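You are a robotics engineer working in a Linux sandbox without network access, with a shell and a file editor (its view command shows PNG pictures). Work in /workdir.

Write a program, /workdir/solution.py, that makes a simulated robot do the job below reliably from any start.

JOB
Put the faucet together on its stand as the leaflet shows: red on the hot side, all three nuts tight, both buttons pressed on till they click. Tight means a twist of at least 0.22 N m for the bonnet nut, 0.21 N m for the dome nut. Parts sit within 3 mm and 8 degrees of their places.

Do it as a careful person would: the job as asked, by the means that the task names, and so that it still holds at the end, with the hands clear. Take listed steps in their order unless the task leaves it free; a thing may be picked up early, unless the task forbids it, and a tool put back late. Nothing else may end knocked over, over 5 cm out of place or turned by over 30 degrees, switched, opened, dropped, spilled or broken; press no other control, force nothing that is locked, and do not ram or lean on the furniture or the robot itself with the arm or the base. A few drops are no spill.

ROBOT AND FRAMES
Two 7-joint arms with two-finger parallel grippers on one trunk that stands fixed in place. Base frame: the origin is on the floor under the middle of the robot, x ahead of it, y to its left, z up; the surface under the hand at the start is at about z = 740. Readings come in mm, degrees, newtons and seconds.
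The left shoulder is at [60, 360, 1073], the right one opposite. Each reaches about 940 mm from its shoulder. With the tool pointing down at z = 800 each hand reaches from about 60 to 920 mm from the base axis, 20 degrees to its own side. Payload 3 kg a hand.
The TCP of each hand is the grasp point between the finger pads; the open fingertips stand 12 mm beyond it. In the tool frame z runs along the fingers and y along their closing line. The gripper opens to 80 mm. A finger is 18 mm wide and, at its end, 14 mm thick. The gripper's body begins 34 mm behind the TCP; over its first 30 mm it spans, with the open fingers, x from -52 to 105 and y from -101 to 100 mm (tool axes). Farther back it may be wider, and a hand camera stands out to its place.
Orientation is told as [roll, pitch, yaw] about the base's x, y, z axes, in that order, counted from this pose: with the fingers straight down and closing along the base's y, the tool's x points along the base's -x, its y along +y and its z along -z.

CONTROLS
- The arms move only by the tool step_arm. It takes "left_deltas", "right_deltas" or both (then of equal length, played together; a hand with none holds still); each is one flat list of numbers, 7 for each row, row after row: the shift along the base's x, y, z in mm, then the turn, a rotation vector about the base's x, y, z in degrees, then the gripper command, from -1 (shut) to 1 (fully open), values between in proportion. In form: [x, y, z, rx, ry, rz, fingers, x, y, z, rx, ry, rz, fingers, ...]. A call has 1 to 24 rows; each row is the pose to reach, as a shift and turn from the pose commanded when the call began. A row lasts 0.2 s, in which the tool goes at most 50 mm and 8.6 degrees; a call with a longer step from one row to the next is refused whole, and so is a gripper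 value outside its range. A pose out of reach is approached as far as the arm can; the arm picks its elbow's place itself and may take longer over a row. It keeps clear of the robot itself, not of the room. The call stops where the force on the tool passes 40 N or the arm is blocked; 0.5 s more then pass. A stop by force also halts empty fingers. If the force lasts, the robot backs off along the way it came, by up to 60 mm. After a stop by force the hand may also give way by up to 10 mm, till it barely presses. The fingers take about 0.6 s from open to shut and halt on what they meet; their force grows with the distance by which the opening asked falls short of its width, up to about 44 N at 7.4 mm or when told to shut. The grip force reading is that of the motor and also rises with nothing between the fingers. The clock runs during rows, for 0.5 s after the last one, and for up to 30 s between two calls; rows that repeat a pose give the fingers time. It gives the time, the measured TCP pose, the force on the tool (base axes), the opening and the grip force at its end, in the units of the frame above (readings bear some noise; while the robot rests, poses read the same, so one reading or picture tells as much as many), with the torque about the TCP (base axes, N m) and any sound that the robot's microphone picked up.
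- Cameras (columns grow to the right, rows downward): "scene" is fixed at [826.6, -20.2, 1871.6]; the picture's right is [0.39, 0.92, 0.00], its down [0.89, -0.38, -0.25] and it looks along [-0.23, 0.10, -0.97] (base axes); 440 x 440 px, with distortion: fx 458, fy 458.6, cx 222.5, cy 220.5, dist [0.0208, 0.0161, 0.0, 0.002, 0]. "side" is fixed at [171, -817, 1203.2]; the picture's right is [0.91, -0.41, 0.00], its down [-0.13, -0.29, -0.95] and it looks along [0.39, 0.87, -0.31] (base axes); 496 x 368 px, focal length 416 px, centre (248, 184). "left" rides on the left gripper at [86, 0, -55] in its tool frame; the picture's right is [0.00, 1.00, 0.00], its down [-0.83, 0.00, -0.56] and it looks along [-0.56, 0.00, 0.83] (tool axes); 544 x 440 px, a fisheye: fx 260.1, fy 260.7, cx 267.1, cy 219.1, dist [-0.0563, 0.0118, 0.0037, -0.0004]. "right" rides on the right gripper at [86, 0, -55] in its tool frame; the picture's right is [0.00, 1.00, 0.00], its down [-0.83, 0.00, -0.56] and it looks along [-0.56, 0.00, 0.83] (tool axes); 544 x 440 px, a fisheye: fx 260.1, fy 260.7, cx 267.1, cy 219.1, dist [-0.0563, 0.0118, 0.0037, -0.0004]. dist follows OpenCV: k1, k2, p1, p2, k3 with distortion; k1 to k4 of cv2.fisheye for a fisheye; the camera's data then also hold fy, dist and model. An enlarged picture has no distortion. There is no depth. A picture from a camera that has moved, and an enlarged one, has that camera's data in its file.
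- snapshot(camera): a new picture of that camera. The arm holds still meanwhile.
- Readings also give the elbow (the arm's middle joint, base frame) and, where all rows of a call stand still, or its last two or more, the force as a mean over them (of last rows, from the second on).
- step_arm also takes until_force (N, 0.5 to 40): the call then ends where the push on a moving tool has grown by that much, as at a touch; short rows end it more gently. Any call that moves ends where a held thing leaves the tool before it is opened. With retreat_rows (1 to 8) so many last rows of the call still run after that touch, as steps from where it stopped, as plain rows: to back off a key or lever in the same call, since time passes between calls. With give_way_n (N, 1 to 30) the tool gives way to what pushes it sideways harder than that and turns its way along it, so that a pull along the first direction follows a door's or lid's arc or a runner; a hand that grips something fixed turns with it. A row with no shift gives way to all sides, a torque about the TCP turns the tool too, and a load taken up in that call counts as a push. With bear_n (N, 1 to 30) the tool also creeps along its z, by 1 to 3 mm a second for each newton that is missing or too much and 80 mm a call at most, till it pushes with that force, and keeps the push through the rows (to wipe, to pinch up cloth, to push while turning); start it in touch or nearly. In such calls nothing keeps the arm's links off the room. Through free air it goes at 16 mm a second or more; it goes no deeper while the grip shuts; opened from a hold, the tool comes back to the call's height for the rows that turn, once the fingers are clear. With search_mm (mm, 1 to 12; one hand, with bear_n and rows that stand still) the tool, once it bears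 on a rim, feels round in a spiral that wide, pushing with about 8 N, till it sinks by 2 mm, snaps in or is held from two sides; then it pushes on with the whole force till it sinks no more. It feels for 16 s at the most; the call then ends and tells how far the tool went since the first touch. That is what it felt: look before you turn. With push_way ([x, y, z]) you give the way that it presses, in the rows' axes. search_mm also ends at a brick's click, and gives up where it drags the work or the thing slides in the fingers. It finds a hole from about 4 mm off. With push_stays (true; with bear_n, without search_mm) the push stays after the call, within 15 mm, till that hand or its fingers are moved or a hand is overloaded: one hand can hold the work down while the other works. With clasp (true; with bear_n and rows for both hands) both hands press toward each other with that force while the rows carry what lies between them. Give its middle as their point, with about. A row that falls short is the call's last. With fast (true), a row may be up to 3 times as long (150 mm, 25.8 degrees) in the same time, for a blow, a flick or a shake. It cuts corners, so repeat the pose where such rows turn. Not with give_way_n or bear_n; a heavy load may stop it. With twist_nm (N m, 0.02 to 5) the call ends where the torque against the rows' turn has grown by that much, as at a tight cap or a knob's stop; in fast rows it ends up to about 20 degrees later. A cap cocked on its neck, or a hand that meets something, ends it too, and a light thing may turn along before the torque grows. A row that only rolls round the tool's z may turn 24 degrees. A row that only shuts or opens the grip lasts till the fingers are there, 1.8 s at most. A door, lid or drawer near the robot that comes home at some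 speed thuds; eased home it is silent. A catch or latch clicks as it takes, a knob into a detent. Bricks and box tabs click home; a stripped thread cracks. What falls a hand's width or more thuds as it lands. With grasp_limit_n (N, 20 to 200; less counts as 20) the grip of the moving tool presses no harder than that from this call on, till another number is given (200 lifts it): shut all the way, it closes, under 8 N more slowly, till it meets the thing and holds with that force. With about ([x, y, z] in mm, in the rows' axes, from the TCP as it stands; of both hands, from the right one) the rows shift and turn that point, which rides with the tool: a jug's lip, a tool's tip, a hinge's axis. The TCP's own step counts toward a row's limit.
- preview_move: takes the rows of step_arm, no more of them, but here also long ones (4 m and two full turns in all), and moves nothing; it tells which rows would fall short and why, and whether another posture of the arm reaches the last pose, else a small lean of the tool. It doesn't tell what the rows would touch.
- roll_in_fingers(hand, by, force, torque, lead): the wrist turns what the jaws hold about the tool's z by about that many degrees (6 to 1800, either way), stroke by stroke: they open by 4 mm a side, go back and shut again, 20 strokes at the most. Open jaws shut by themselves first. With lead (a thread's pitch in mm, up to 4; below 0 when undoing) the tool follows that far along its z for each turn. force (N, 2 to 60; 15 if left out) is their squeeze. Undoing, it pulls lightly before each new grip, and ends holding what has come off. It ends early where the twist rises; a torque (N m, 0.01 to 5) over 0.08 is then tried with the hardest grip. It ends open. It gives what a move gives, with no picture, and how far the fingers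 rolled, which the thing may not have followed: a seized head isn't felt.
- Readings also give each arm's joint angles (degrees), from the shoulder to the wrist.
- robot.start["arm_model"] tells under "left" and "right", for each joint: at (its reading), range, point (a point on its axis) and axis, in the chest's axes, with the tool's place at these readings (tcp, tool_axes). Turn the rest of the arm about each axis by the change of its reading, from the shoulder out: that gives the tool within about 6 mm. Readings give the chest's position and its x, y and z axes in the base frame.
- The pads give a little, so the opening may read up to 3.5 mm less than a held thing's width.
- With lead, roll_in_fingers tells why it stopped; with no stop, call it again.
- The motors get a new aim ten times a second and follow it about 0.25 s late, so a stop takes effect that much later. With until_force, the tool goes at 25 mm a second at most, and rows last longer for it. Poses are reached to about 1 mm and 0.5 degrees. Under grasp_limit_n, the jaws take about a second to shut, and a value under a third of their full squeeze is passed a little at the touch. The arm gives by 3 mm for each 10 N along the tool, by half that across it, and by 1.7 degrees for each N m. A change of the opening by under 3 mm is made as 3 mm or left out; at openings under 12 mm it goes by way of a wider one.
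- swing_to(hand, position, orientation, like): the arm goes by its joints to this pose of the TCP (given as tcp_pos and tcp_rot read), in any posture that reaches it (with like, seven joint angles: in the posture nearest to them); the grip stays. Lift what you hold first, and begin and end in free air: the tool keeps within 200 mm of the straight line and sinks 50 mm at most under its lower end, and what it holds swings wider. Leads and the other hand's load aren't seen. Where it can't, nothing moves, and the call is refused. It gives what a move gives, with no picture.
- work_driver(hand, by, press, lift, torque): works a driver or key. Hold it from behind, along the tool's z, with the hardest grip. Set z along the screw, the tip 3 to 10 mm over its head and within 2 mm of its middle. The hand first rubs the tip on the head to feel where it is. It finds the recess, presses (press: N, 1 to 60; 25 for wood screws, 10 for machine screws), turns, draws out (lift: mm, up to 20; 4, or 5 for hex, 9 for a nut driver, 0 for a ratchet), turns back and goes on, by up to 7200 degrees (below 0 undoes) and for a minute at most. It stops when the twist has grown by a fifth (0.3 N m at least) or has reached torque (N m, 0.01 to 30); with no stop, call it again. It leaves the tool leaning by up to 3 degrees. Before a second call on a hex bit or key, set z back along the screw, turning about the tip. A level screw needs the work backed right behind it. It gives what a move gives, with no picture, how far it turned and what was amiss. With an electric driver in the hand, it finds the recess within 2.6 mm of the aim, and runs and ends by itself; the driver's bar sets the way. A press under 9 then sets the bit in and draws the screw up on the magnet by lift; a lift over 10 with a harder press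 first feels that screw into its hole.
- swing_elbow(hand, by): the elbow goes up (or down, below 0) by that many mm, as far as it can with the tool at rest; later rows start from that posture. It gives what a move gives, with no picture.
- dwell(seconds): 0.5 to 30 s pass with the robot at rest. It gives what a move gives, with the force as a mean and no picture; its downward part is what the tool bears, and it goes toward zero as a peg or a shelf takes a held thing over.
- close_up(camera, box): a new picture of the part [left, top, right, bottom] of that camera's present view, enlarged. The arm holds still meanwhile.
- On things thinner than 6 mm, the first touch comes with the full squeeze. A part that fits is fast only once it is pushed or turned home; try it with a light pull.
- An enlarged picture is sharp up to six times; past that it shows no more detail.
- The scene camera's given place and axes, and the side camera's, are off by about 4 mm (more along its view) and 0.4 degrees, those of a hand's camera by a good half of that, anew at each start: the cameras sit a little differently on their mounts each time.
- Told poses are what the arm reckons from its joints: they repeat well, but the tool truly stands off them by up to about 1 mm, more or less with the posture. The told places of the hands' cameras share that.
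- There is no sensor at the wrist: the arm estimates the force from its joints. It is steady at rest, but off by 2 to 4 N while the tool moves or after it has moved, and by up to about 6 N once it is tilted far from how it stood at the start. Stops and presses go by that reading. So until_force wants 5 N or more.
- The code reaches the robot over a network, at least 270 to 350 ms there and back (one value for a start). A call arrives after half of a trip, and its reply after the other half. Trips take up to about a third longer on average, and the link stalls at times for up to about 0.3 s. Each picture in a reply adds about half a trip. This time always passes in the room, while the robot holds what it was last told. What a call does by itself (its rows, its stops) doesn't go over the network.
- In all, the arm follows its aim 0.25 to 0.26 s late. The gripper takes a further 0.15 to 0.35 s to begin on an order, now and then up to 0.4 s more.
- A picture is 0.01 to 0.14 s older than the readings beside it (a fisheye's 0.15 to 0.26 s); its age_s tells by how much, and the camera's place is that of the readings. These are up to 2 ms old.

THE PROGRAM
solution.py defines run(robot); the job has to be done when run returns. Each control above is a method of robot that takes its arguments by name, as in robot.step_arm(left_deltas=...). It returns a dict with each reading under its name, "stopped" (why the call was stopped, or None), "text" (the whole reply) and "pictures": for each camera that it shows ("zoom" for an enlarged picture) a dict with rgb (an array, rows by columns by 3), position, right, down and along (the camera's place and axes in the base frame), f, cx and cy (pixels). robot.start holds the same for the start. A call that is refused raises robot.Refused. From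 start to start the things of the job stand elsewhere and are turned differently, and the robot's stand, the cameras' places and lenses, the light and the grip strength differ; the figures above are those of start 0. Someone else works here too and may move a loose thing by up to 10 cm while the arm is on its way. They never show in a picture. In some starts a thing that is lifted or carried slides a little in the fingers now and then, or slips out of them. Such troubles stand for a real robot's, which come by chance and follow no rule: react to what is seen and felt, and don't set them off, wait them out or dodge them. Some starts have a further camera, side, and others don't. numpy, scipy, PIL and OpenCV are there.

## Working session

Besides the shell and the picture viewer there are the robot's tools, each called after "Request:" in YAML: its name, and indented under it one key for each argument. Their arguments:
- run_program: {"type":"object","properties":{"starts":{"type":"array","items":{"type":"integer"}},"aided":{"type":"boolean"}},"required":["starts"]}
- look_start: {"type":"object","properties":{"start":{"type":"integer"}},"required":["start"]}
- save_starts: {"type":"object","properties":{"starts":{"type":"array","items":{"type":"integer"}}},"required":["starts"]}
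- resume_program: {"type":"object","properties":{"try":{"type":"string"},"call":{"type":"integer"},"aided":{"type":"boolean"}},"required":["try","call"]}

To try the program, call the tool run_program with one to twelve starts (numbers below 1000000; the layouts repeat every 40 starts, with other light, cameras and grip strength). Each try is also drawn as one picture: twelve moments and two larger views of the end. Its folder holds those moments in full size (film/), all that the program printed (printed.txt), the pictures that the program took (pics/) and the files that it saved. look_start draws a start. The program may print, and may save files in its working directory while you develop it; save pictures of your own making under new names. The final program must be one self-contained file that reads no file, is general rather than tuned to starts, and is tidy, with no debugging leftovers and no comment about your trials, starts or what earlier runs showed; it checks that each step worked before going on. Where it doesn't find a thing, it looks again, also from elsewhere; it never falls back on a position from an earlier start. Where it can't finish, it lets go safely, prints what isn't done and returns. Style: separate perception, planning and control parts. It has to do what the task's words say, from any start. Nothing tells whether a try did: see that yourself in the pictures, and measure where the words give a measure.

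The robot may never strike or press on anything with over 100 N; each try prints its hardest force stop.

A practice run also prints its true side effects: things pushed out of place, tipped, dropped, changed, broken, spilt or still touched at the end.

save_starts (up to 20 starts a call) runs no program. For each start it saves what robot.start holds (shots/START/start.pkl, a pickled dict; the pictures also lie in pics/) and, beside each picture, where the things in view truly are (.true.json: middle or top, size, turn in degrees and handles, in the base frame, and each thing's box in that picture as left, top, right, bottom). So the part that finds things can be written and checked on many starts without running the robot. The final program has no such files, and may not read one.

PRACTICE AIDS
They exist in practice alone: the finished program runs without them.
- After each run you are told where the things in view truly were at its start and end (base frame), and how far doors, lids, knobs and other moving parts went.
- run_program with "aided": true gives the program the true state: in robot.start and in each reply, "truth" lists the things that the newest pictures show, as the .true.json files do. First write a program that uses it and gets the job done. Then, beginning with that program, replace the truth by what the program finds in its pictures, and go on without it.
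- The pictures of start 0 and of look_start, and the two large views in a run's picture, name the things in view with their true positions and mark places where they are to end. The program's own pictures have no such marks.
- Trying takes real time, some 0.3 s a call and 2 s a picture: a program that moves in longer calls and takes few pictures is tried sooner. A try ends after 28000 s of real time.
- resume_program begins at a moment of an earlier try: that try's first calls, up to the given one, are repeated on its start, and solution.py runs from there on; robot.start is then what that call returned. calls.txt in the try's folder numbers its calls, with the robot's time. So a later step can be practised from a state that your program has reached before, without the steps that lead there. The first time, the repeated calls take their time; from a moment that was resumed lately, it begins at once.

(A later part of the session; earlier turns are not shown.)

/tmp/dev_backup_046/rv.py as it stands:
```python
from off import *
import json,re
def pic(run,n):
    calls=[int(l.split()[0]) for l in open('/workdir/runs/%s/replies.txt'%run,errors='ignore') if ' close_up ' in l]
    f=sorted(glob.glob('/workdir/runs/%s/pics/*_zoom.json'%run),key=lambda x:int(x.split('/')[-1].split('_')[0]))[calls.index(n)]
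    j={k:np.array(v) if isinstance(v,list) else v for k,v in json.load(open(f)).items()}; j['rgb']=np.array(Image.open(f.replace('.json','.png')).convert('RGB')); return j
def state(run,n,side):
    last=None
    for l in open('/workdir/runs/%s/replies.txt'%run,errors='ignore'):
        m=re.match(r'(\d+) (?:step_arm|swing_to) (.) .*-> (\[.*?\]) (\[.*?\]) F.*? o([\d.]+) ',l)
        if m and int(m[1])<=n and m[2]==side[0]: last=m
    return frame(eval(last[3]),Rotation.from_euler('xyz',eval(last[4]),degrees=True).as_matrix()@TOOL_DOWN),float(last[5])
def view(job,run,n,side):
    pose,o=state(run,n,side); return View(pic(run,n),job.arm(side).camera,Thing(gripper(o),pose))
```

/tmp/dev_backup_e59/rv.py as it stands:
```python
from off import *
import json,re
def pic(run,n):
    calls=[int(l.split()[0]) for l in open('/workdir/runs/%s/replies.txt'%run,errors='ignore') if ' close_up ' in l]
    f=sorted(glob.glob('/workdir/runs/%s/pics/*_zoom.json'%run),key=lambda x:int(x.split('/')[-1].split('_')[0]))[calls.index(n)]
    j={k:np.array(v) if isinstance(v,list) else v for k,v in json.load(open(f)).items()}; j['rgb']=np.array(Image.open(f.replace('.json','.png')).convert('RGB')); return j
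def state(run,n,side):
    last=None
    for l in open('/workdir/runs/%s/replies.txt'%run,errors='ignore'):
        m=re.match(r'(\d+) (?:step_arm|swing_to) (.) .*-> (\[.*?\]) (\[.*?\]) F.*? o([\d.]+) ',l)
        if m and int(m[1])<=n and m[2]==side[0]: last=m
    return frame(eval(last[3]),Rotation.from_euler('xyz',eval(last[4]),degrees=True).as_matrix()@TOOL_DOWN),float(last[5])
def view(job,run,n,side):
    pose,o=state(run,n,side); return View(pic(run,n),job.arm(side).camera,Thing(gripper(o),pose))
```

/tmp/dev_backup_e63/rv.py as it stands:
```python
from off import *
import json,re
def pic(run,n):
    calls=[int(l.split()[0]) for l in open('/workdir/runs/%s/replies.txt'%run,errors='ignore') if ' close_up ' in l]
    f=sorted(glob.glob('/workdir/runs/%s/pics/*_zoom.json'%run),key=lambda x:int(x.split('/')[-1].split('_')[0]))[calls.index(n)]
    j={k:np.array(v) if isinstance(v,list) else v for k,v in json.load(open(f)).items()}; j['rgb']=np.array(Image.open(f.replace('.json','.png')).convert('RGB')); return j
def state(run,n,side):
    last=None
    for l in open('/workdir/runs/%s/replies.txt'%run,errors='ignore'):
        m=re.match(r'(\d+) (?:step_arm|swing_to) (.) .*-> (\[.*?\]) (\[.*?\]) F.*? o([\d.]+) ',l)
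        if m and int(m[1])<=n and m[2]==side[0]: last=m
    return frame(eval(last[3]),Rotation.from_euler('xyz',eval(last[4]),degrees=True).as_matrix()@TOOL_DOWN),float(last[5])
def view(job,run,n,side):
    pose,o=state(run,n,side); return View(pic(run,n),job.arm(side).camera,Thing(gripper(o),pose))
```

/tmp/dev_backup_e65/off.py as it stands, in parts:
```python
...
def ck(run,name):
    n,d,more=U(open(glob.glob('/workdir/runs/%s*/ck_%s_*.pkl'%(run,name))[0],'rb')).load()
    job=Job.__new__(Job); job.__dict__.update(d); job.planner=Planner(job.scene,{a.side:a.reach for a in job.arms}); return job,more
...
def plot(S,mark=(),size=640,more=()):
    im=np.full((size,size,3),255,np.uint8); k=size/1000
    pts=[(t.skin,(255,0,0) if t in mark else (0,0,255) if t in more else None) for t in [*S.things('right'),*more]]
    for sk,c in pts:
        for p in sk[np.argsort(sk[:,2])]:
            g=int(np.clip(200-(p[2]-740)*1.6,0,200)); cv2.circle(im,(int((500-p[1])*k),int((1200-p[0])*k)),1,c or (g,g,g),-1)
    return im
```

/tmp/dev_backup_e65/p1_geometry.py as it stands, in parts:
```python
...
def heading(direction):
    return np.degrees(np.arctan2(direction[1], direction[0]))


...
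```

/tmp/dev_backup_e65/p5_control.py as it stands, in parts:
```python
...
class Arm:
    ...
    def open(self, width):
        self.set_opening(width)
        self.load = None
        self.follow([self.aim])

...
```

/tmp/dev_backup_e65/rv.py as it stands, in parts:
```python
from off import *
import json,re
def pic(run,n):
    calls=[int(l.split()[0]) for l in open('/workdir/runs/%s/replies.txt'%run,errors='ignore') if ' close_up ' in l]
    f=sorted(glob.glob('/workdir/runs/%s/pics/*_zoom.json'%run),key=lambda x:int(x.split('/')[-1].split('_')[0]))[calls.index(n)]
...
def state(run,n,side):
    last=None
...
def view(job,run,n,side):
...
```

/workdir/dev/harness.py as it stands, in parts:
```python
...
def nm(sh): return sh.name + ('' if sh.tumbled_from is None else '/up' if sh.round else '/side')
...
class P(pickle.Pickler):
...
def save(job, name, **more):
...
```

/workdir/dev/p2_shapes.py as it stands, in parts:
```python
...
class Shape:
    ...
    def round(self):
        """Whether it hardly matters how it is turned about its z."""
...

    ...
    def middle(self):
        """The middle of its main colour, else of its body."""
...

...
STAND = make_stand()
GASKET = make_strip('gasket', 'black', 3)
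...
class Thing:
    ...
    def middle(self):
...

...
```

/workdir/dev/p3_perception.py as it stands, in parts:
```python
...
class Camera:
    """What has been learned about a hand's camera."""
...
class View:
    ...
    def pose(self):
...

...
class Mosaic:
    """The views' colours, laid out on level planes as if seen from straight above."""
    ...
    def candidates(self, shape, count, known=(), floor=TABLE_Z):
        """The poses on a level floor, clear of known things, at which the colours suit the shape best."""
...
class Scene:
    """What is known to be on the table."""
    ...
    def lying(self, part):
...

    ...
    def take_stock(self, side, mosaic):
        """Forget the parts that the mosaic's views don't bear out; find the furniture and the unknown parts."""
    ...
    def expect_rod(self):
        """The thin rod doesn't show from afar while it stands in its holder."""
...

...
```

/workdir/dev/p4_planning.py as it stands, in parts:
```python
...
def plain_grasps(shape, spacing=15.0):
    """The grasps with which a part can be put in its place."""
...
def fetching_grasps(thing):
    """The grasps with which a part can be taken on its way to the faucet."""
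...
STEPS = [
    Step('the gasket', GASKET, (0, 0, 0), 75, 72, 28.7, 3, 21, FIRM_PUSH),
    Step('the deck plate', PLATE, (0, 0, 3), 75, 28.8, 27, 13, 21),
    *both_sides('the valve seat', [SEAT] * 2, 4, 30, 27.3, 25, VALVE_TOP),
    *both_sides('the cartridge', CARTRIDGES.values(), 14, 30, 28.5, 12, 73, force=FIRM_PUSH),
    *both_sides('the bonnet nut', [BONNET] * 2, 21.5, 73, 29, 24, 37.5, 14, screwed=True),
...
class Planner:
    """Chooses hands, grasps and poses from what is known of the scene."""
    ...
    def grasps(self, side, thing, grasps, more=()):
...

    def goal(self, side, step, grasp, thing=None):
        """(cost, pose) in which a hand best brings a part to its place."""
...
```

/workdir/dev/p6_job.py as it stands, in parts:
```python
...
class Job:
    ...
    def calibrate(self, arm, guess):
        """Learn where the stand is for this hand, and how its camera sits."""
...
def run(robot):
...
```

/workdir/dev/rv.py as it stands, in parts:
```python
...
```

View /workdir/runs/057_start12/film.png

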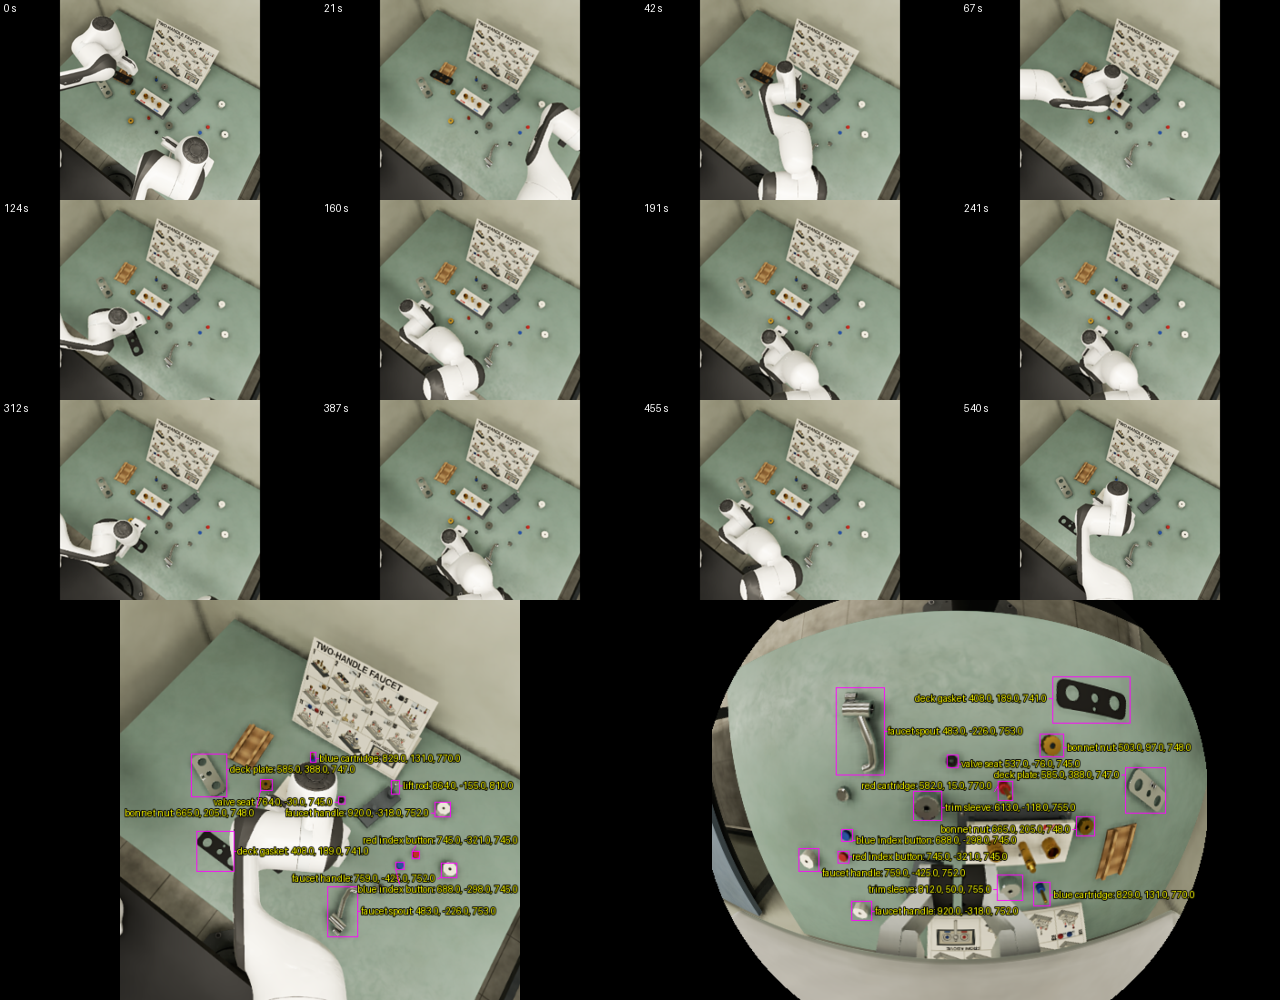

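```bash
cd /workdir/dev; export OMP_NUM_THREADS=1; cat >> rv.py <<'E'
def survey_of(run):
    """Rebuild the first survey of a run."""
    job,_=ck('046_start10','step1'); S=Scene(); job.scene=S; job.planner=Planner(S,{a.side:a.reach for a in job.arms})
    for a in job.arms: a.camera=Camera()
    cu=[(int(l.split()[0]),'left' if l.split()[2]=='l' else 'right') for l in open('/workdir/runs/%s/replies.txt'%run,errors='ignore') if ' close_up ' in l]
    V=[view(job,run,n,s) for n,s in cu[:8]]
    for a,vs in zip(job.arms,(V[:4],V[4:])): a.camera.table_colour=np.median([v.rgb[::4,::4] for v in vs],axis=(0,1,2))
    guess=Mosaic(V).candidates(STAND,1)[0]
    ends=[int(m) for m in re.findall(r'\[(\d+)\] calibrated',open('/workdir/runs/%s/printed.txt'%run,errors='ignore').read())][:2]
    for arm,lo,hi in ((job.arms[1],cu[7][0],ends[0]),(job.arms[0],ends[0],ends[1])):
        vs=[view(job,run,n,s) for n,s in cu if lo<n<=hi]
        job.circle=lambda *a: vs; job.calibrate(arm,guess)
    del job.circle
    return job,V
E
cat > t54.py <<'E'
from rv import *
import sys
job,V=survey_of(sys.argv[1]); S=job.scene; P=job.planner
S.take_stock('right',Mosaic(V)); S.expect_rod()
for t in S.furniture+S.loose: print(nm(t.shape),t.middle.round(0),round(heading(t.pose[:,0])),round(t.score,2))
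g=S.lying(GASKET)[0]
for side in P.reaches:
    print(side,[ (x.cost) for x in P.grasps(side,g,fetching_grasps(g))[0]],[P.goal(side,STEPS[0],x,g)[0] for x in plain_grasps(GASKET)])
Image.fromarray(plot(S)).save('/tmp/m1.png')
E
python t54.py 057_start12
```

```text
calibrated right Thing(shape=Shape(name='stand', solids=[<lib.Box object at 0x7f8b1834fa10>, <lib.Box object at 0x7f8b17e35450>, <lib.Box object at 0x7f8b17e35590>, <lib.Cylinder object at 0x7f8b17e356d0>, <lib.Cylinder object at 0x7f8b17e38c30>, <lib.Cylinder object at 0x7f8b1834fb60>, <lib.Cylinder object at 0x7f8b17e34cd0>], edges=[(array([[ -40.2 , -100.  ,    0.  ],
       [ -36.19, -100.  ,    0.  ],
       [ -32.18, -100.  ,    0.  ],
       [ -28.17, -100.  ,    0.  ],
       [ -24.16, -100.  ,    0.  ],
       [ -20.15, -100.  ,    0.  ],
       [ -16.14, -100.  ,    0.  ],
       [ -12.13, -100.  ,    0.  ],
       [  -8.12, -100.  ,    0.  ],
       [  -4.11, -100.  ,    0.  ],
       [  -0.1 , -100.  ,    0.  ],
       [   3.9 , -100.  ,    0.  ],
       [   7.91, -100.  ,    0.  ],
       [  11.92, -100.  ,    0.  ],
       [  15.93, -100.  ,    0.  ],
       [  19.94, -100.  ,    0.  ],
       [  23.95, -100.  ,    0.  ],
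       [  27.96, -100.  ,    0.  ],
       [  31.97, -100.  ,    0.  ],
       [  35.98, -100.  ,    0.  ],
       [  39.99, -100.  ,    0.  ],
       [  44.  , -100.  ,    0.  ]]), array([[1., 0., 0.],
       [1., 0., 0.],
       [1., 0., 0.],
       [1., 0., 0.],
       [1., 0., 0.],
       [1., 0., 0.],
       [1., 0., 0.],
       [1., 0., 0.],
       [1., 0., 0.],
       [1., 0., 0.],
       [1., 0., 0.],
       [1., 0., 0.],
       [1., 0., 0.],
       [1., 0., 0.],
       [1., 0., 0.],
       [1., 0., 0.],
       [1., 0., 0.],
       [1., 0., 0.],
       [1., 0., 0.],
       [1., 0., 0.],
       [1., 0., 0.],
       [1., 0., 0.]])), (array([[-40.2 , 100.  ,   0.  ],
       [-36.19, 100.  ,   0.  ],
       [-32.18, 100.  ,   0.  ],
       [-28.17, 100.  ,   0.  ],
       [-24.16, 100.  ,   0.  ],
       [-20.15, 100.  ,   0.  ],
       [-16.14, 100.  ,   0.  ],
       [-12.13, 100.  ,   0.  ],
       [ -8.12, 100.  ,   0.  ],
       [ -4.11, 100.  ,   0.  ],
       [ -0.1 , 100.  ,   0.  ],
       [  3.9 , 100.  ,   0.  ],
       [  7.91, 100.  ,   0.  ],
       [ 11.92, 100.  ,   0.  ],
       [ 15.93, 100.  ,   0.  ],
       [ 19.94, 100.  ,   0.  ],
       [ 23.95, 100.  ,   0.  ],
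       [ 27.96, 100.  ,   0.  ],
       [ 31.97, 100.  ,   0.  ],
       [ 35.98, 100.  ,   0.  ],
       [ 39.99, 100.  ,   0.  ],
       [ 44.  , 100.  ,   0.  ]]), array([[1., 0., 0.],
       [1., 0., 0.],
       [1., 0., 0.],
       [1., 0., 0.],
       [1., 0., 0.],
       [1., 0., 0.],
       [1., 0., 0.],
       [1., 0., 0.],
       [1., 0., 0.],
       [1., 0., 0.],
       [1., 0., 0.],
       [1., 0., 0.],
       [1., 0., 0.],
       [1., 0., 0.],
       [1., 0., 0.],
       [1., 0., 0.],
       [1., 0., 0.],
       [1., 0., 0.],
       [1., 0., 0.],
       [1., 0., 0.],
       [1., 0., 0.],
       [1., 0., 0.]])), (array([[-42.2, -98. ,   0. ],
       [-42.2, -94. ,   0. ],
       [-42.2, -90. ,   0. ],
       [-42.2, -86. ,   0. ],
       [-42.2, -82. ,   0. ],
       [-42.2, -78. ,   0. ],
       [-42.2, -74. ,   0. ],
       [-42.2, -70. ,   0. ],
       [-42.2, -66. ,   0. ],
       [-42.2, -62. ,   0. ],
       [-42.2, -58. ,   0. ],
       [-42.2, -54. ,   0. ],
       [-42.2, -50. ,   0. ],
       [-42.2, -46. ,   0. ],
       [-42.2, -42. ,   0. ],
       [-42.2, -38. ,   0. ],
       [-42.2, -34. ,   0. ],
       [-42.2, -30. ,   0. ],
       [-42.2, -26. ,   0. ],
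       [-42.2, -22. ,   0. ],
       [-42.2, -18. ,   0. ],
       [-42.2, -14. ,   0. ],
       [-42.2, -10. ,   0. ],
       [-42.2,  -6. ,   0. ],
       [-42.2,  -2. ,   0. ],
       [-42.2,   2. ,   0. ],
       [-42.2,   6. ,   0. ],
       [-42.2,  10. ,   0. ],
       [-42.2,  14. ,   0. ],
       [-42.2,  18. ,   0. ],
       [-42.2,  22. ,   0. ],
       [-42.2,  26. ,   0. ],
       [-42.2,  30. ,   0. ],
       [-42.2,  34. ,   0. ],
       [-42.2,  38. ,   0. ],
       [-42.2,  42. ,   0. ],
       [-42.2,  46. ,   0. ],
       [-42.2,  50. ,   0. ],
       [-42.2,  54. ,   0. ],
       [-42.2,  58. ,   0. ],
       [-42.2,  62. ,   0. ],
       [-42.2,  66. ,   0. ],
       [-42.2,  70. ,   0. ],
       [-42.2,  74. ,   0. ],
       [-42.2,  78. ,   0. ],
       [-42.2,  82. ,   0. ],
       [-42.2,  86. ,   0. ],
       [-42.2,  90. ,   0. ],
       [-42.2,  94. ,   0. ],
       [-42.2,  98. ,   0. ]]), array([[0., 1., 0.],
       [0., 1., 0.],
       [0., 1., 0.],
       [0., 1., 0.],
       [0., 1., 0.],
       [0., 1., 0.],
       [0., 1., 0.],
       [0., 1., 0.],
       [0., 1., 0.],
       [0., 1., 0.],
       [0., 1., 0.],
       [0., 1., 0.],
       [0., 1., 0.],
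       [0., 1., 0.],
       [0., 1., 0.],
       [0., 1., 0.],
       [0., 1., 0.],
       [0., 1., 0.],
       [0., 1., 0.],
       [0., 1., 0.],
       [0., 1., 0.],
       [0., 1., 0.],
       [0., 1., 0.],
       [0., 1., 0.],
       [0., 1., 0.],
       [0., 1., 0.],
       [0., 1., 0.],
       [0., 1., 0.],
       [0., 1., 0.],
       [0., 1., 0.],
       [0., 1., 0.],
       [0., 1., 0.],
       [0., 1., 0.],
       [0., 1., 0.],
       [0., 1., 0.],
       [0., 1., 0.],
       [0., 1., 0.],
       [0., 1., 0.],
       [0., 1., 0.],
       [0., 1., 0.],
       [0., 1., 0.],
       [0., 1., 0.],
       [0., 1., 0.],
       [0., 1., 0.],
       [0., 1., 0.],
       [0., 1., 0.],
       [0., 1., 0.],
       [0., 1., 0.],
       [0., 1., 0.],
       [0., 1., 0.]])), (array([[ 46., -98.,   0.],
       [ 46., -94.,   0.],
       [ 46., -90.,   0.],
       [ 46., -86.,   0.],
       [ 46., -82.,   0.],
       [ 46., -78.,   0.],
       [ 46., -74.,   0.],
       [ 46., -70.,   0.],
       [ 46., -66.,   0.],
       [ 46., -62.,   0.],
       [ 46., -58.,   0.],
       [ 46., -54.,   0.],
       [ 46., -50.,   0.],
       [ 46., -46.,   0.],
       [ 46., -42.,   0.],
       [ 46., -38.,   0.],
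       [ 46., -34.,   0.],
       [ 46., -30.,   0.],
       [ 46., -26.,   0.],
       [ 46., -22.,   0.],
       [ 46., -18.,   0.],
       [ 46., -14.,   0.],
       [ 46., -10.,   0.],
       [ 46.,  -6.,   0.],
       [ 46.,  -2.,   0.],
       [ 46.,   2.,   0.],
       [ 46.,   6.,   0.],
       [ 46.,  10.,   0.],
       [ 46.,  14.,   0.],
       [ 46.,  18.,   0.],
       [ 46.,  22.,   0.],
       [ 46.,  26.,   0.],
       [ 46.,  30.,   0.],
       [ 46.,  34.,   0.],
       [ 46.,  38.,   0.],
       [ 46.,  42.,   0.],
       [ 46.,  46.,   0.],
       [ 46.,  50.,   0.],
       [ 46.,  54.,   0.],
       [ 46.,  58.,   0.],
       [ 46.,  62.,   0.],
       [ 46.,  66.,   0.],
       [ 46.,  70.,   0.],
       [ 46.,  74.,   0.],
       [ 46.,  78.,   0.],
       [ 46.,  82.,   0.],
       [ 46.,  86.,   0.],
       [ 46.,  90.,   0.],
       [ 46.,  94.,   0.],
       [ 46.,  98.,   0.]]), array([[0., 1., 0.],
       [0., 1., 0.],
       [0., 1., 0.],
       [0., 1., 0.],
       [0., 1., 0.],
       [0., 1., 0.],
       [0., 1., 0.],
       [0., 1., 0.],
       [0., 1., 0.],
       [0., 1., 0.],
       [0., 1., 0.],
       [0., 1., 0.],
       [0., 1., 0.],
       [0., 1., 0.],
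       [0., 1., 0.],
       [0., 1., 0.],
       [0., 1., 0.],
       [0., 1., 0.],
       [0., 1., 0.],
       [0., 1., 0.],
       [0., 1., 0.],
       [0., 1., 0.],
       [0., 1., 0.],
       [0., 1., 0.],
       [0., 1., 0.],
       [0., 1., 0.],
       [0., 1., 0.],
       [0., 1., 0.],
       [0., 1., 0.],
       [0., 1., 0.],
       [0., 1., 0.],
       [0., 1., 0.],
       [0., 1., 0.],
       [0., 1., 0.],
       [0., 1., 0.],
       [0., 1., 0.],
       [0., 1., 0.],
       [0., 1., 0.],
       [0., 1., 0.],
       [0., 1., 0.],
       [0., 1., 0.],
       [0., 1., 0.],
       [0., 1., 0.],
       [0., 1., 0.],
       [0., 1., 0.],
       [0., 1., 0.],
       [0., 1., 0.],
       [0., 1., 0.],
       [0., 1., 0.],
       [0., 1., 0.]])), (array([[-39.42,  34.2 ,   0.  ],
       [-37.26,  34.2 ,   0.  ],
       [-35.1 ,  34.2 ,   0.  ],
       [-32.94,  34.2 ,   0.  ],
       [-30.78,  34.2 ,   0.  ]]), array([[1., 0., 0.],
       [1., 0., 0.],
       [1., 0., 0.],
       [1., 0., 0.],
       [1., 0., 0.]])), (array([[-39.42,  67.9 ,   0.  ],
       [-37.26,  67.9 ,   0.  ],
       [-35.1 ,  67.9 ,   0.  ],
       [-32.94,  67.9 ,   0.  ],
       [-30.78,  67.9 ,   0.  ]]), array([[1., 0., 0.],
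       [1., 0., 0.],
       [1., 0., 0.],
       [1., 0., 0.],
       [1., 0., 0.]])), (array([[-40.5 ,  35.25,   0.  ],
       [-40.5 ,  37.36,   0.  ],
       [-40.5 ,  39.47,   0.  ],
       [-40.5 ,  41.57,   0.  ],
       [-40.5 ,  43.68,   0.  ],
       [-40.5 ,  45.78,   0.  ],
       [-40.5 ,  47.89,   0.  ],
       [-40.5 ,  50.  ,   0.  ],
       [-40.5 ,  52.1 ,   0.  ],
       [-40.5 ,  54.21,   0.  ],
       [-40.5 ,  56.32,   0.  ],
       [-40.5 ,  58.42,   0.  ],
       [-40.5 ,  60.53,   0.  ],
       [-40.5 ,  62.63,   0.  ],
       [-40.5 ,  64.74,   0.  ],
       [-40.5 ,  66.85,   0.  ]]), array([[0., 1., 0.],
       [0., 1., 0.],
       [0., 1., 0.],
       [0., 1., 0.],
       [0., 1., 0.],
       [0., 1., 0.],
       [0., 1., 0.],
       [0., 1., 0.],
       [0., 1., 0.],
       [0., 1., 0.],
       [0., 1., 0.],
       [0., 1., 0.],
       [0., 1., 0.],
       [0., 1., 0.],
       [0., 1., 0.],
       [0., 1., 0.]])), (array([[-29.7 ,  35.25,   0.  ],
       [-29.7 ,  37.36,   0.  ],
       [-29.7 ,  39.47,   0.  ],
       [-29.7 ,  41.57,   0.  ],
       [-29.7 ,  43.68,   0.  ],
       [-29.7 ,  45.78,   0.  ],
       [-29.7 ,  47.89,   0.  ],
       [-29.7 ,  50.  ,   0.  ],
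       [-29.7 ,  52.1 ,   0.  ],
       [-29.7 ,  54.21,   0.  ],
       [-29.7 ,  56.32,   0.  ],
       [-29.7 ,  58.42,   0.  ],
       [-29.7 ,  60.53,   0.  ],
       [-29.7 ,  62.63,   0.  ],
       [-29.7 ,  64.74,   0.  ],
       [-29.7 ,  66.85,   0.  ]]), array([[0., 1., 0.],
       [0., 1., 0.],
       [0., 1., 0.],
       [0., 1., 0.],
       [0., 1., 0.],
       [0., 1., 0.],
       [0., 1., 0.],
       [0., 1., 0.],
       [0., 1., 0.],
       [0., 1., 0.],
       [0., 1., 0.],
       [0., 1., 0.],
       [0., 1., 0.],
       [0., 1., 0.],
       [0., 1., 0.],
       [0., 1., 0.]])), (array([[-39.42, -67.9 ,   0.  ],
       [-37.26, -67.9 ,   0.  ],
       [-35.1 , -67.9 ,   0.  ],
       [-32.94, -67.9 ,   0.  ],
       [-30.78, -67.9 ,   0.  ]]), array([[1., 0., 0.],
       [1., 0., 0.],
       [1., 0., 0.],
       [1., 0., 0.],
       [1., 0., 0.]])), (array([[-39.42, -34.2 ,   0.  ],
       [-37.26, -34.2 ,   0.  ],
       [-35.1 , -34.2 ,   0.  ],
       [-32.94, -34.2 ,   0.  ],
       [-30.78, -34.2 ,   0.  ]]), array([[1., 0., 0.],
       [1., 0., 0.],
       [1., 0., 0.],
       [1., 0., 0.],
       [1., 0., 0.]])), (array([[-40.5 , -66.85,   0.  ],
       [-40.5 , -64.74,   0.  ],
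       [-40.5 , -62.63,   0.  ],
       [-40.5 , -60.53,   0.  ],
       [-40.5 , -58.42,   0.  ],
       [-40.5 , -56.32,   0.  ],
       [-40.5 , -54.21,   0.  ],
       [-40.5 , -52.1 ,   0.  ],
       [-40.5 , -50.  ,   0.  ],
       [-40.5 , -47.89,   0.  ],
       [-40.5 , -45.78,   0.  ],
       [-40.5 , -43.68,   0.  ],
       [-40.5 , -41.57,   0.  ],
       [-40.5 , -39.47,   0.  ],
       [-40.5 , -37.36,   0.  ],
       [-40.5 , -35.25,   0.  ]]), array([[0., 1., 0.],
       [0., 1., 0.],
       [0., 1., 0.],
       [0., 1., 0.],
       [0., 1., 0.],
       [0., 1., 0.],
       [0., 1., 0.],
       [0., 1., 0.],
       [0., 1., 0.],
       [0., 1., 0.],
       [0., 1., 0.],
       [0., 1., 0.],
       [0., 1., 0.],
       [0., 1., 0.],
       [0., 1., 0.],
       [0., 1., 0.]])), (array([[-29.7 , -66.85,   0.  ],
       [-29.7 , -64.74,   0.  ],
       [-29.7 , -62.63,   0.  ],
       [-29.7 , -60.53,   0.  ],
       [-29.7 , -58.42,   0.  ],
       [-29.7 , -56.32,   0.  ],
       [-29.7 , -54.21,   0.  ],
       [-29.7 , -52.1 ,   0.  ],
       [-29.7 , -50.  ,   0.  ],
       [-29.7 , -47.89,   0.  ],
       [-29.7 , -45.78,   0.  ],
       [-29.7 , -43.68,   0.  ],
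       [-29.7 , -41.57,   0.  ],
       [-29.7 , -39.47,   0.  ],
       [-29.7 , -37.36,   0.  ],
       [-29.7 , -35.25,   0.  ]]), array([[0., 1., 0.],
       [0., 1., 0.],
       [0., 1., 0.],
       [0., 1., 0.],
       [0., 1., 0.],
       [0., 1., 0.],
       [0., 1., 0.],
       [0., 1., 0.],
       [0., 1., 0.],
       [0., 1., 0.],
       [0., 1., 0.],
       [0., 1., 0.],
       [0., 1., 0.],
       [0., 1., 0.],
       [0., 1., 0.],
       [0., 1., 0.]]))], barrels=[<lib.Cylinder object at 0x7f8b17e38fc0>, <lib.Cylinder object at 0x7f8b1836bd10>, <lib.Cylinder object at 0x7f8b17b1c6b0>], paint=[('white', 0.6, array([[-41.2, -99. ,   0. ],
       [-36.2, -99. ,   0. ],
       [-31.2, -99. ,   0. ],
       ...,
       [ 33.8,  96. ,   0. ],
       [ 38.8,  96. ,   0. ],
       [ 43.8,  96. ,   0. ]], shape=(450, 3))), ('white', -0.6, array([[ -44.2 , -104.  ,    0.  ],
       [ -40.19, -104.  ,    0.  ],
       [ -36.18, -104.  ,    0.  ],
       [ -32.17, -104.  ,    0.  ],
       [ -28.16, -104.  ,    0.  ],
       [ -24.15, -104.  ,    0.  ],
       [ -20.15, -104.  ,    0.  ],
       [ -16.14, -104.  ,    0.  ],
       [ -12.13, -104.  ,    0.  ],
       [  -8.12, -104.  ,    0.  ],
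       [  -4.11, -104.  ,    0.  ],
       [  -0.1 , -104.  ,    0.  ],
       [   3.9 , -104.  ,    0.  ],
       [   7.91, -104.  ,    0.  ],
       [  11.92, -104.  ,    0.  ],
       [  15.93, -104.  ,    0.  ],
       [  19.94, -104.  ,    0.  ],
       [  23.95, -104.  ,    0.  ],
       [  27.95, -104.  ,    0.  ],
       [  31.96, -104.  ,    0.  ],
       [  35.97, -104.  ,    0.  ],
       [  39.98, -104.  ,    0.  ],
       [  43.99, -104.  ,    0.  ],
       [  48.  , -104.  ,    0.  ],
       [ -44.2 ,  104.  ,    0.  ],
       [ -40.19,  104.  ,    0.  ],
       [ -36.18,  104.  ,    0.  ],
       [ -32.17,  104.  ,    0.  ],
       [ -28.16,  104.  ,    0.  ],
       [ -24.15,  104.  ,    0.  ],
       [ -20.15,  104.  ,    0.  ],
       [ -16.14,  104.  ,    0.  ],
       [ -12.13,  104.  ,    0.  ],
       [  -8.12,  104.  ,    0.  ],
       [  -4.11,  104.  ,    0.  ],
       [  -0.1 ,  104.  ,    0.  ],
       [   3.9 ,  104.  ,    0.  ],
       [   7.91,  104.  ,    0.  ],
       [  11.92,  104.  ,    0.  ],
       [  15.93,  104.  ,    0.  ],
       [  19.94,  104.  ,    0.  ],
       [  23.95,  104.  ,    0.  ],
       [  27.95,  104.  ,    0.  ],
       [  31.96,  104.  ,    0.  ],
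       [  35.97,  104.  ,    0.  ],
       [  39.98,  104.  ,    0.  ],
       [  43.99,  104.  ,    0.  ],
       [  48.  ,  104.  ,    0.  ],
       [ -46.2 , -102.  ,    0.  ],
       [ -46.2 ,  -98.  ,    0.  ],
       [ -46.2 ,  -94.  ,    0.  ],
       [ -46.2 ,  -90.  ,    0.  ],
       [ -46.2 ,  -86.  ,    0.  ],
       [ -46.2 ,  -82.  ,    0.  ],
       [ -46.2 ,  -78.  ,    0.  ],
       [ -46.2 ,  -74.  ,    0.  ],
       [ -46.2 ,  -70.  ,    0.  ],
       [ -46.2 ,  -66.  ,    0.  ],
       [ -46.2 ,  -62.  ,    0.  ],
       [ -46.2 ,  -58.  ,    0.  ],
       [ -46.2 ,  -54.  ,    0.  ],
       [ -46.2 ,  -50.  ,    0.  ],
       [ -46.2 ,  -46.  ,    0.  ],
       [ -46.2 ,  -42.  ,    0.  ],
< truncated lines 503-1792 >
...  [ -49.2 ,   72.68,    0.  ],
       [ -49.2 ,   76.72,    0.  ],
       [ -49.2 ,   80.75,    0.  ],
       [ -49.2 ,   84.79,    0.  ],
       [ -49.2 ,   88.83,    0.  ],
       [ -49.2 ,   92.87,    0.  ],
       [ -49.2 ,   96.91,    0.  ],
       [ -49.2 ,  100.94,    0.  ],
       [ -49.2 ,  104.98,    0.  ],
       [  53.  , -104.98,    0.  ],
       [  53.  , -100.94,    0.  ],
       [  53.  ,  -96.91,    0.  ],
       [  53.  ,  -92.87,    0.  ],
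       [  53.  ,  -88.83,    0.  ],
       [  53.  ,  -84.79,    0.  ],
       [  53.  ,  -80.75,    0.  ],
       [  53.  ,  -76.72,    0.  ],
       [  53.  ,  -72.68,    0.  ],
       [  53.  ,  -68.64,    0.  ],
       [  53.  ,  -64.6 ,    0.  ],
       [  53.  ,  -60.57,    0.  ],
       [  53.  ,  -56.53,    0.  ],
       [  53.  ,  -52.49,    0.  ],
       [  53.  ,  -48.45,    0.  ],
       [  53.  ,  -44.42,    0.  ],
       [  53.  ,  -40.38,    0.  ],
       [  53.  ,  -36.34,    0.  ],
       [  53.  ,  -32.3 ,    0.  ],
       [  53.  ,  -28.26,    0.  ],
       [  53.  ,  -24.23,    0.  ],
       [  53.  ,  -20.19,    0.  ],
       [  53.  ,  -16.15,    0.  ],
       [  53.  ,  -12.11,    0.  ],
       [  53.  ,   -8.08,    0.  ],
       [  53.  ,   -4.04,    0.  ],
       [  53.  ,    0.  ,    0.  ],
       [  53.  ,    4.04,    0.  ],
       [  53.  ,    8.08,    0.  ],
       [  53.  ,   12.11,    0.  ],
       [  53.  ,   16.15,    0.  ],
       [  53.  ,   20.19,    0.  ],
       [  53.  ,   24.23,    0.  ],
       [  53.  ,   28.26,    0.  ],
       [  53.  ,   32.3 ,    0.  ],
       [  53.  ,   36.34,    0.  ],
       [  53.  ,   40.38,    0.  ],
       [  53.  ,   44.42,    0.  ],
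       [  53.  ,   48.45,    0.  ],
       [  53.  ,   52.49,    0.  ],
       [  53.  ,   56.53,    0.  ],
       [  53.  ,   60.57,    0.  ],
       [  53.  ,   64.6 ,    0.  ],
       [  53.  ,   68.64,    0.  ],
       [  53.  ,   72.68,    0.  ],
       [  53.  ,   76.72,    0.  ],
       [  53.  ,   80.75,    0.  ],
       [  53.  ,   84.79,    0.  ],
       [  53.  ,   88.83,    0.  ],
       [  53.  ,   92.87,    0.  ],
       [  53.  ,   96.91,    0.  ],
       [  53.  ,  100.94,    0.  ],
       [  53.  ,  104.98,    0.  ]])), ('red', 0.25, array([[-39.5,  35.2,   0. ],
       [-36.5,  35.2,   0. ],
       [-33.5,  35.2,   0. ],
       [-30.5,  35.2,   0. ],
       [-39.5,  38.2,   0. ],
       [-36.5,  38.2,   0. ],
       [-33.5,  38.2,   0. ],
       [-30.5,  38.2,   0. ],
       [-39.5,  41.2,   0. ],
       [-36.5,  41.2,   0. ],
       [-33.5,  41.2,   0. ],
       [-30.5,  41.2,   0. ],
       [-39.5,  44.2,   0. ],
       [-36.5,  44.2,   0. ],
       [-33.5,  44.2,   0. ],
       [-30.5,  44.2,   0. ],
       [-39.5,  47.2,   0. ],
       [-36.5,  47.2,   0. ],
       [-33.5,  47.2,   0. ],
       [-30.5,  47.2,   0. ],
       [-39.5,  50.2,   0. ],
       [-36.5,  50.2,   0. ],
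       [-33.5,  50.2,   0. ],
       [-30.5,  50.2,   0. ],
       [-39.5,  53.2,   0. ],
       [-36.5,  53.2,   0. ],
       [-33.5,  53.2,   0. ],
       [-30.5,  53.2,   0. ],
       [-39.5,  56.2,   0. ],
       [-36.5,  56.2,   0. ],
       [-33.5,  56.2,   0. ],
       [-30.5,  56.2,   0. ],
       [-39.5,  59.2,   0. ],
       [-36.5,  59.2,   0. ],
       [-33.5,  59.2,   0. ],
       [-30.5,  59.2,   0. ],
       [-39.5,  62.2,   0. ],
       [-36.5,  62.2,   0. ],
       [-33.5,  62.2,   0. ],
       [-30.5,  62.2,   0. ],
       [-39.5,  65.2,   0. ],
       [-36.5,  65.2,   0. ],
       [-33.5,  65.2,   0. ],
       [-30.5,  65.2,   0. ]])), ('blue', 0.25, array([[-39.5, -66.9,   0. ],
       [-36.5, -66.9,   0. ],
       [-33.5, -66.9,   0. ],
       [-30.5, -66.9,   0. ],
       [-39.5, -63.9,   0. ],
       [-36.5, -63.9,   0. ],
       [-33.5, -63.9,   0. ],
       [-30.5, -63.9,   0. ],
       [-39.5, -60.9,   0. ],
       [-36.5, -60.9,   0. ],
       [-33.5, -60.9,   0. ],
       [-30.5, -60.9,   0. ],
       [-39.5, -57.9,   0. ],
       [-36.5, -57.9,   0. ],
       [-33.5, -57.9,   0. ],
       [-30.5, -57.9,   0. ],
       [-39.5, -54.9,   0. ],
       [-36.5, -54.9,   0. ],
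       [-33.5, -54.9,   0. ],
       [-30.5, -54.9,   0. ],
       [-39.5, -51.9,   0. ],
       [-36.5, -51.9,   0. ],
       [-33.5, -51.9,   0. ],
       [-30.5, -51.9,   0. ],
       [-39.5, -48.9,   0. ],
       [-36.5, -48.9,   0. ],
       [-33.5, -48.9,   0. ],
       [-30.5, -48.9,   0. ],
       [-39.5, -45.9,   0. ],
       [-36.5, -45.9,   0. ],
       [-33.5, -45.9,   0. ],
       [-30.5, -45.9,   0. ],
       [-39.5, -42.9,   0. ],
       [-36.5, -42.9,   0. ],
       [-33.5, -42.9,   0. ],
       [-30.5, -42.9,   0. ],
       [-39.5, -39.9,   0. ],
       [-36.5, -39.9,   0. ],
       [-33.5, -39.9,   0. ],
       [-30.5, -39.9,   0. ],
       [-39.5, -36.9,   0. ],
       [-36.5, -36.9,   0. ],
       [-33.5, -36.9,   0. ],
       [-30.5, -36.9,   0. ]])), ('brass', 0.2, array([[  0.92,  51.38,   0.  ],
       [  0.38,  51.92,   0.  ],
       [ -0.38,  51.92,   0.  ],
       [ -0.92,  51.38,   0.  ],
       [ -0.92,  50.62,   0.  ],
       [ -0.38,  50.08,   0.  ],
       [  0.38,  50.08,   0.  ],
       [  0.92,  50.62,   0.  ],
       [  2.31,  51.96,   0.  ],
       [  0.96,  53.31,   0.  ],
       [ -0.96,  53.31,   0.  ],
       [ -2.31,  51.96,   0.  ],
       [ -2.31,  50.04,   0.  ],
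       [ -0.96,  48.69,   0.  ],
       [  0.96,  48.69,   0.  ],
       [  2.31,  50.04,   0.  ],
       [  3.86,  52.04,   0.  ],
       [  2.83,  53.83,   0.  ],
       [  1.04,  54.86,   0.  ],
       [ -1.04,  54.86,   0.  ],
       [ -2.83,  53.83,   0.  ],
       [ -3.86,  52.04,   0.  ],
       [ -3.86,  49.96,   0.  ],
       [ -2.83,  48.17,   0.  ],
       [ -1.04,  47.14,   0.  ],
       [  1.04,  47.14,   0.  ],
       [  2.83,  48.17,   0.  ],
       [  3.86,  49.96,   0.  ],
       [  5.39,  52.07,   0.  ],
       [  4.57,  54.06,   0.  ],
       [  3.06,  55.57,   0.  ],
       [  1.07,  56.39,   0.  ],
       [ -1.07,  56.39,   0.  ],
       [ -3.06,  55.57,   0.  ],
       [ -4.57,  54.06,   0.  ],
       [ -5.39,  52.07,   0.  ],
       [ -5.39,  49.93,   0.  ],
       [ -4.57,  47.94,   0.  ],
       [ -3.06,  46.43,   0.  ],
       [ -1.07,  45.61,   0.  ],
       [  1.07,  45.61,   0.  ],
       [  3.06,  46.43,   0.  ],
       [  4.57,  47.94,   0.  ],
       [  5.39,  49.93,   0.  ],
       [  6.92,  52.04,   0.  ],
       [  6.31,  54.04,   0.  ],
       [  5.13,  55.76,   0.  ],
       [  3.5 ,  57.06,   0.  ],
       [  1.56,  57.82,   0.  ],
       [ -0.52,  57.98,   0.  ],
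       [ -2.56,  57.52,   0.  ],
       [ -4.36,  56.47,   0.  ],
       [ -5.78,  54.94,   0.  ],
       [ -6.69,  53.06,   0.  ],
       [ -7.  ,  51.  ,   0.  ],
       [ -6.69,  48.94,   0.  ],
       [ -5.78,  47.06,   0.  ],
       [ -4.36,  45.53,   0.  ],
       [ -2.56,  44.48,   0.  ],
       [ -0.52,  44.02,   0.  ],
       [  1.56,  44.18,   0.  ],
       [  3.5 ,  44.94,   0.  ],
       [  5.13,  46.24,   0.  ],
       [  6.31,  47.96,   0.  ],
       [  6.92,  49.96,   0.  ],
       [  8.43,  52.07,   0.  ],
       [  7.9 ,  54.13,   0.  ],
       [  6.88,  56.  ,   0.  ],
       [  5.42,  57.55,   0.  ],
       [  3.62,  58.69,   0.  ],
       [  1.59,  59.35,   0.  ],
       [ -0.53,  59.48,   0.  ],
       [ -2.63,  59.08,   0.  ],
       [ -4.55,  58.18,   0.  ],
       [ -6.2 ,  56.82,   0.  ],
       [ -7.45,  55.09,   0.  ],
       [ -8.23,  53.11,   0.  ],
       [ -8.5 ,  51.  ,   0.  ],
       [ -8.23,  48.89,   0.  ],
       [ -7.45,  46.91,   0.  ],
       [ -6.2 ,  45.18,   0.  ],
       [ -4.55,  43.82,   0.  ],
       [ -2.63,  42.92,   0.  ],
       [ -0.53,  42.52,   0.  ],
       [  1.59,  42.65,   0.  ],
       [  3.62,  43.31,   0.  ],
       [  5.42,  44.45,   0.  ],
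       [  6.88,  46.  ,   0.  ],
       [  7.9 ,  47.87,   0.  ],
       [  8.43,  49.93,   0.  ],
       [  0.92,   0.38,   0.  ],
       [  0.38,   0.92,   0.  ],
       [ -0.38,   0.92,   0.  ],
       [ -0.92,   0.38,   0.  ],
       [ -0.92,  -0.38,   0.  ],
       [ -0.38,  -0.92,   0.  ],
       [  0.38,  -0.92,   0.  ],
       [  0.92,  -0.38,   0.  ],
       [  2.31,   0.96,   0.  ],
       [  0.96,   2.31,   0.  ],
       [ -0.96,   2.31,   0.  ],
       [ -2.31,   0.96,   0.  ],
       [ -2.31,  -0.96,   0.  ],
       [ -0.96,  -2.31,   0.  ],
       [  0.96,  -2.31,   0.  ],
       [  2.31,  -0.96,   0.  ],
       [  3.86,   1.04,   0.  ],
       [  2.83,   2.83,   0.  ],
       [  1.04,   3.86,   0.  ],
       [ -1.04,   3.86,   0.  ],
       [ -2.83,   2.83,   0.  ],
       [ -3.86,   1.04,   0.  ],
       [ -3.86,  -1.04,   0.  ],
       [ -2.83,  -2.83,   0.  ],
       [ -1.04,  -3.86,   0.  ],
       [  1.04,  -3.86,   0.  ],
       [  2.83,  -2.83,   0.  ],
       [  3.86,  -1.04,   0.  ],
       [  5.39,   1.07,   0.  ],
       [  4.57,   3.06,   0.  ],
       [  3.06,   4.57,   0.  ],
       [  1.07,   5.39,   0.  ],
       [ -1.07,   5.39,   0.  ],
       [ -3.06,   4.57,   0.  ],
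       [ -4.57,   3.06,   0.  ],
       [ -5.39,   1.07,   0.  ],
       [ -5.39,  -1.07,   0.  ],
       [ -4.57,  -3.06,   0.  ],
       [ -3.06,  -4.57,   0.  ],
       [ -1.07,  -5.39,   0.  ],
       [  1.07,  -5.39,   0.  ],
       [  3.06,  -4.57,   0.  ],
       [  4.57,  -3.06,   0.  ],
       [  5.39,  -1.07,   0.  ],
       [  6.92,   1.04,   0.  ],
       [  6.31,   3.04,   0.  ],
       [  5.13,   4.76,   0.  ],
       [  3.5 ,   6.06,   0.  ],
       [  1.56,   6.82,   0.  ],
       [ -0.52,   6.98,   0.  ],
       [ -2.56,   6.52,   0.  ],
       [ -4.36,   5.47,   0.  ],
       [ -5.78,   3.94,   0.  ],
       [ -6.69,   2.06,   0.  ],
       [ -7.  ,   0.  ,   0.  ],
       [ -6.69,  -2.06,   0.  ],
       [ -5.78,  -3.94,   0.  ],
       [ -4.36,  -5.47,   0.  ],
       [ -2.56,  -6.52,   0.  ],
       [ -0.52,  -6.98,   0.  ],
       [  1.56,  -6.82,   0.  ],
       [  3.5 ,  -6.06,   0.  ],
       [  5.13,  -4.76,   0.  ],
       [  6.31,  -3.04,   0.  ],
       [  6.92,  -1.04,   0.  ],
       [  8.43,   1.07,   0.  ],
       [  7.9 ,   3.13,   0.  ],
       [  6.88,   5.  ,   0.  ],
       [  5.42,   6.55,   0.  ],
       [  3.62,   7.69,   0.  ],
       [  1.59,   8.35,   0.  ],
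       [ -0.53,   8.48,   0.  ],
       [ -2.63,   8.08,   0.  ],
       [ -4.55,   7.18,   0.  ],
       [ -6.2 ,   5.82,   0.  ],
       [ -7.45,   4.09,   0.  ],
       [ -8.23,   2.11,   0.  ],
       [ -8.5 ,   0.  ,   0.  ],
       [ -8.23,  -2.11,   0.  ],
       [ -7.45,  -4.09,   0.  ],
       [ -6.2 ,  -5.82,   0.  ],
       [ -4.55,  -7.18,   0.  ],
       [ -2.63,  -8.08,   0.  ],
       [ -0.53,  -8.48,   0.  ],
       [  1.59,  -8.35,   0.  ],
       [  3.62,  -7.69,   0.  ],
       [  5.42,  -6.55,   0.  ],
       [  6.88,  -5.  ,   0.  ],
       [  7.9 ,  -3.13,   0.  ],
       [  8.43,  -1.07,   0.  ],
       [  0.92, -50.62,   0.  ],
       [  0.38, -50.08,   0.  ],
       [ -0.38, -50.08,   0.  ],
       [ -0.92, -50.62,   0.  ],
       [ -0.92, -51.38,   0.  ],
       [ -0.38, -51.92,   0.  ],
       [  0.38, -51.92,   0.  ],
       [  0.92, -51.38,   0.  ],
       [  2.31, -50.04,   0.  ],
       [  0.96, -48.69,   0.  ],
       [ -0.96, -48.69,   0.  ],
       [ -2.31, -50.04,   0.  ],
       [ -2.31, -51.96,   0.  ],
       [ -0.96, -53.31,   0.  ],
       [  0.96, -53.31,   0.  ],
       [  2.31, -51.96,   0.  ],
       [  3.86, -49.96,   0.  ],
       [  2.83, -48.17,   0.  ],
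       [  1.04, -47.14,   0.  ],
       [ -1.04, -47.14,   0.  ],
       [ -2.83, -48.17,   0.  ],
       [ -3.86, -49.96,   0.  ],
       [ -3.86, -52.04,   0.  ],
       [ -2.83, -53.83,   0.  ],
       [ -1.04, -54.86,   0.  ],
       [  1.04, -54.86,   0.  ],
       [  2.83, -53.83,   0.  ],
       [  3.86, -52.04,   0.  ],
       [  5.39, -49.93,   0.  ],
       [  4.57, -47.94,   0.  ],
       [  3.06, -46.43,   0.  ],
       [  1.07, -45.61,   0.  ],
       [ -1.07, -45.61,   0.  ],
       [ -3.06, -46.43,   0.  ],
       [ -4.57, -47.94,   0.  ],
       [ -5.39, -49.93,   0.  ],
       [ -5.39, -52.07,   0.  ],
       [ -4.57, -54.06,   0.  ],
       [ -3.06, -55.57,   0.  ],
       [ -1.07, -56.39,   0.  ],
       [  1.07, -56.39,   0.  ],
       [  3.06, -55.57,   0.  ],
       [  4.57, -54.06,   0.  ],
       [  5.39, -52.07,   0.  ],
       [  6.92, -49.96,   0.  ],
       [  6.31, -47.96,   0.  ],
       [  5.13, -46.24,   0.  ],
       [  3.5 , -44.94,   0.  ],
       [  1.56, -44.18,   0.  ],
       [ -0.52, -44.02,   0.  ],
       [ -2.56, -44.48,   0.  ],
       [ -4.36, -45.53,   0.  ],
       [ -5.78, -47.06,   0.  ],
       [ -6.69, -48.94,   0.  ],
       [ -7.  , -51.  ,   0.  ],
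       [ -6.69, -53.06,   0.  ],
       [ -5.78, -54.94,   0.  ],
       [ -4.36, -56.47,   0.  ],
       [ -2.56, -57.52,   0.  ],
       [ -0.52, -57.98,   0.  ],
       [  1.56, -57.82,   0.  ],
       [  3.5 , -57.06,   0.  ],
       [  5.13, -55.76,   0.  ],
       [  6.31, -54.04,   0.  ],
       [  6.92, -52.04,   0.  ],
       [  8.43, -49.93,   0.  ],
       [  7.9 , -47.87,   0.  ],
       [  6.88, -46.  ,   0.  ],
       [  5.42, -44.45,   0.  ],
       [  3.62, -43.31,   0.  ],
       [  1.59, -42.65,   0.  ],
       [ -0.53, -42.52,   0.  ],
       [ -2.63, -42.92,   0.  ],
       [ -4.55, -43.82,   0.  ],
       [ -6.2 , -45.18,   0.  ],
       [ -7.45, -46.91,   0.  ],
       [ -8.23, -48.89,   0.  ],
       [ -8.5 , -51.  ,   0.  ],
       [ -8.23, -53.11,   0.  ],
       [ -7.45, -55.09,   0.  ],
       [ -6.2 , -56.82,   0.  ],
       [ -4.55, -58.18,   0.  ],
       [ -2.63, -59.08,   0.  ],
       [ -0.53, -59.48,   0.  ],
       [  1.59, -59.35,   0.  ],
       [  3.62, -58.69,   0.  ],
       [  5.42, -57.55,   0.  ],
       [  6.88, -56.  ,   0.  ],
       [  7.9 , -54.13,   0.  ],
       [  8.43, -52.07,   0.  ]]))], period=360, rests=(array([[ 1.,  0.,  0.,  0.],
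       [ 0.,  1.,  0.,  0.],
       [ 0.,  0.,  1., 50.],
       [ 0.,  0.,  0.,  1.]]),), spacing=4.0, leans=False, tumbled_from=None), pose=array([[  1.  ,  -0.  ,  -0.  , 675.76],
       [  0.  ,   1.  ,   0.  ,  49.12],
       [  0.  ,  -0.  ,   1.  , 790.  ],
       [  0.  ,   0.  ,   0.  ,   1.  ]]), score=np.float64(0.751912564681208)) 6
leaflet [918.  69. 748.] -179 0.88
rack [751. 337. 748.] 7 0.52
rod holder [ 814. -143.  750.] -15 0.31
gasket [706. 332. 759.] 7 0.73
handle [ 920. -318.  764.] 24 0.77
handle [ 759. -424.  764.] 27 0.77
deck plate [586. 388. 749.] 158 0.73
trim sleeve [ 613. -117.  770.] 0 0.65
blue cartridge [829. 131. 756.] 0 0.65
valve seat [537. -75. 746.] 0 0.61
bonnet nut [666. 205. 756.] 3 0.59
bonnet nut [503.  95. 756.] 23 0.59
red button [ 745. -320.  749.] 0 0.57
red cartridge [583.  15. 756.] 0 0.56
dome nut [ 594. -282.  756.] 0 0.56
valve seat [764. -30. 746.] 0 0.52
blue button [ 688. -297.  749.] 0 0.51
spout [ 485. -228.  753.] 174 0.38
lift rod [ 867. -158.  810.] -15 0.0
left [] [inf, np.float64(inf)]
right [] [np.float64(inf), inf]
```

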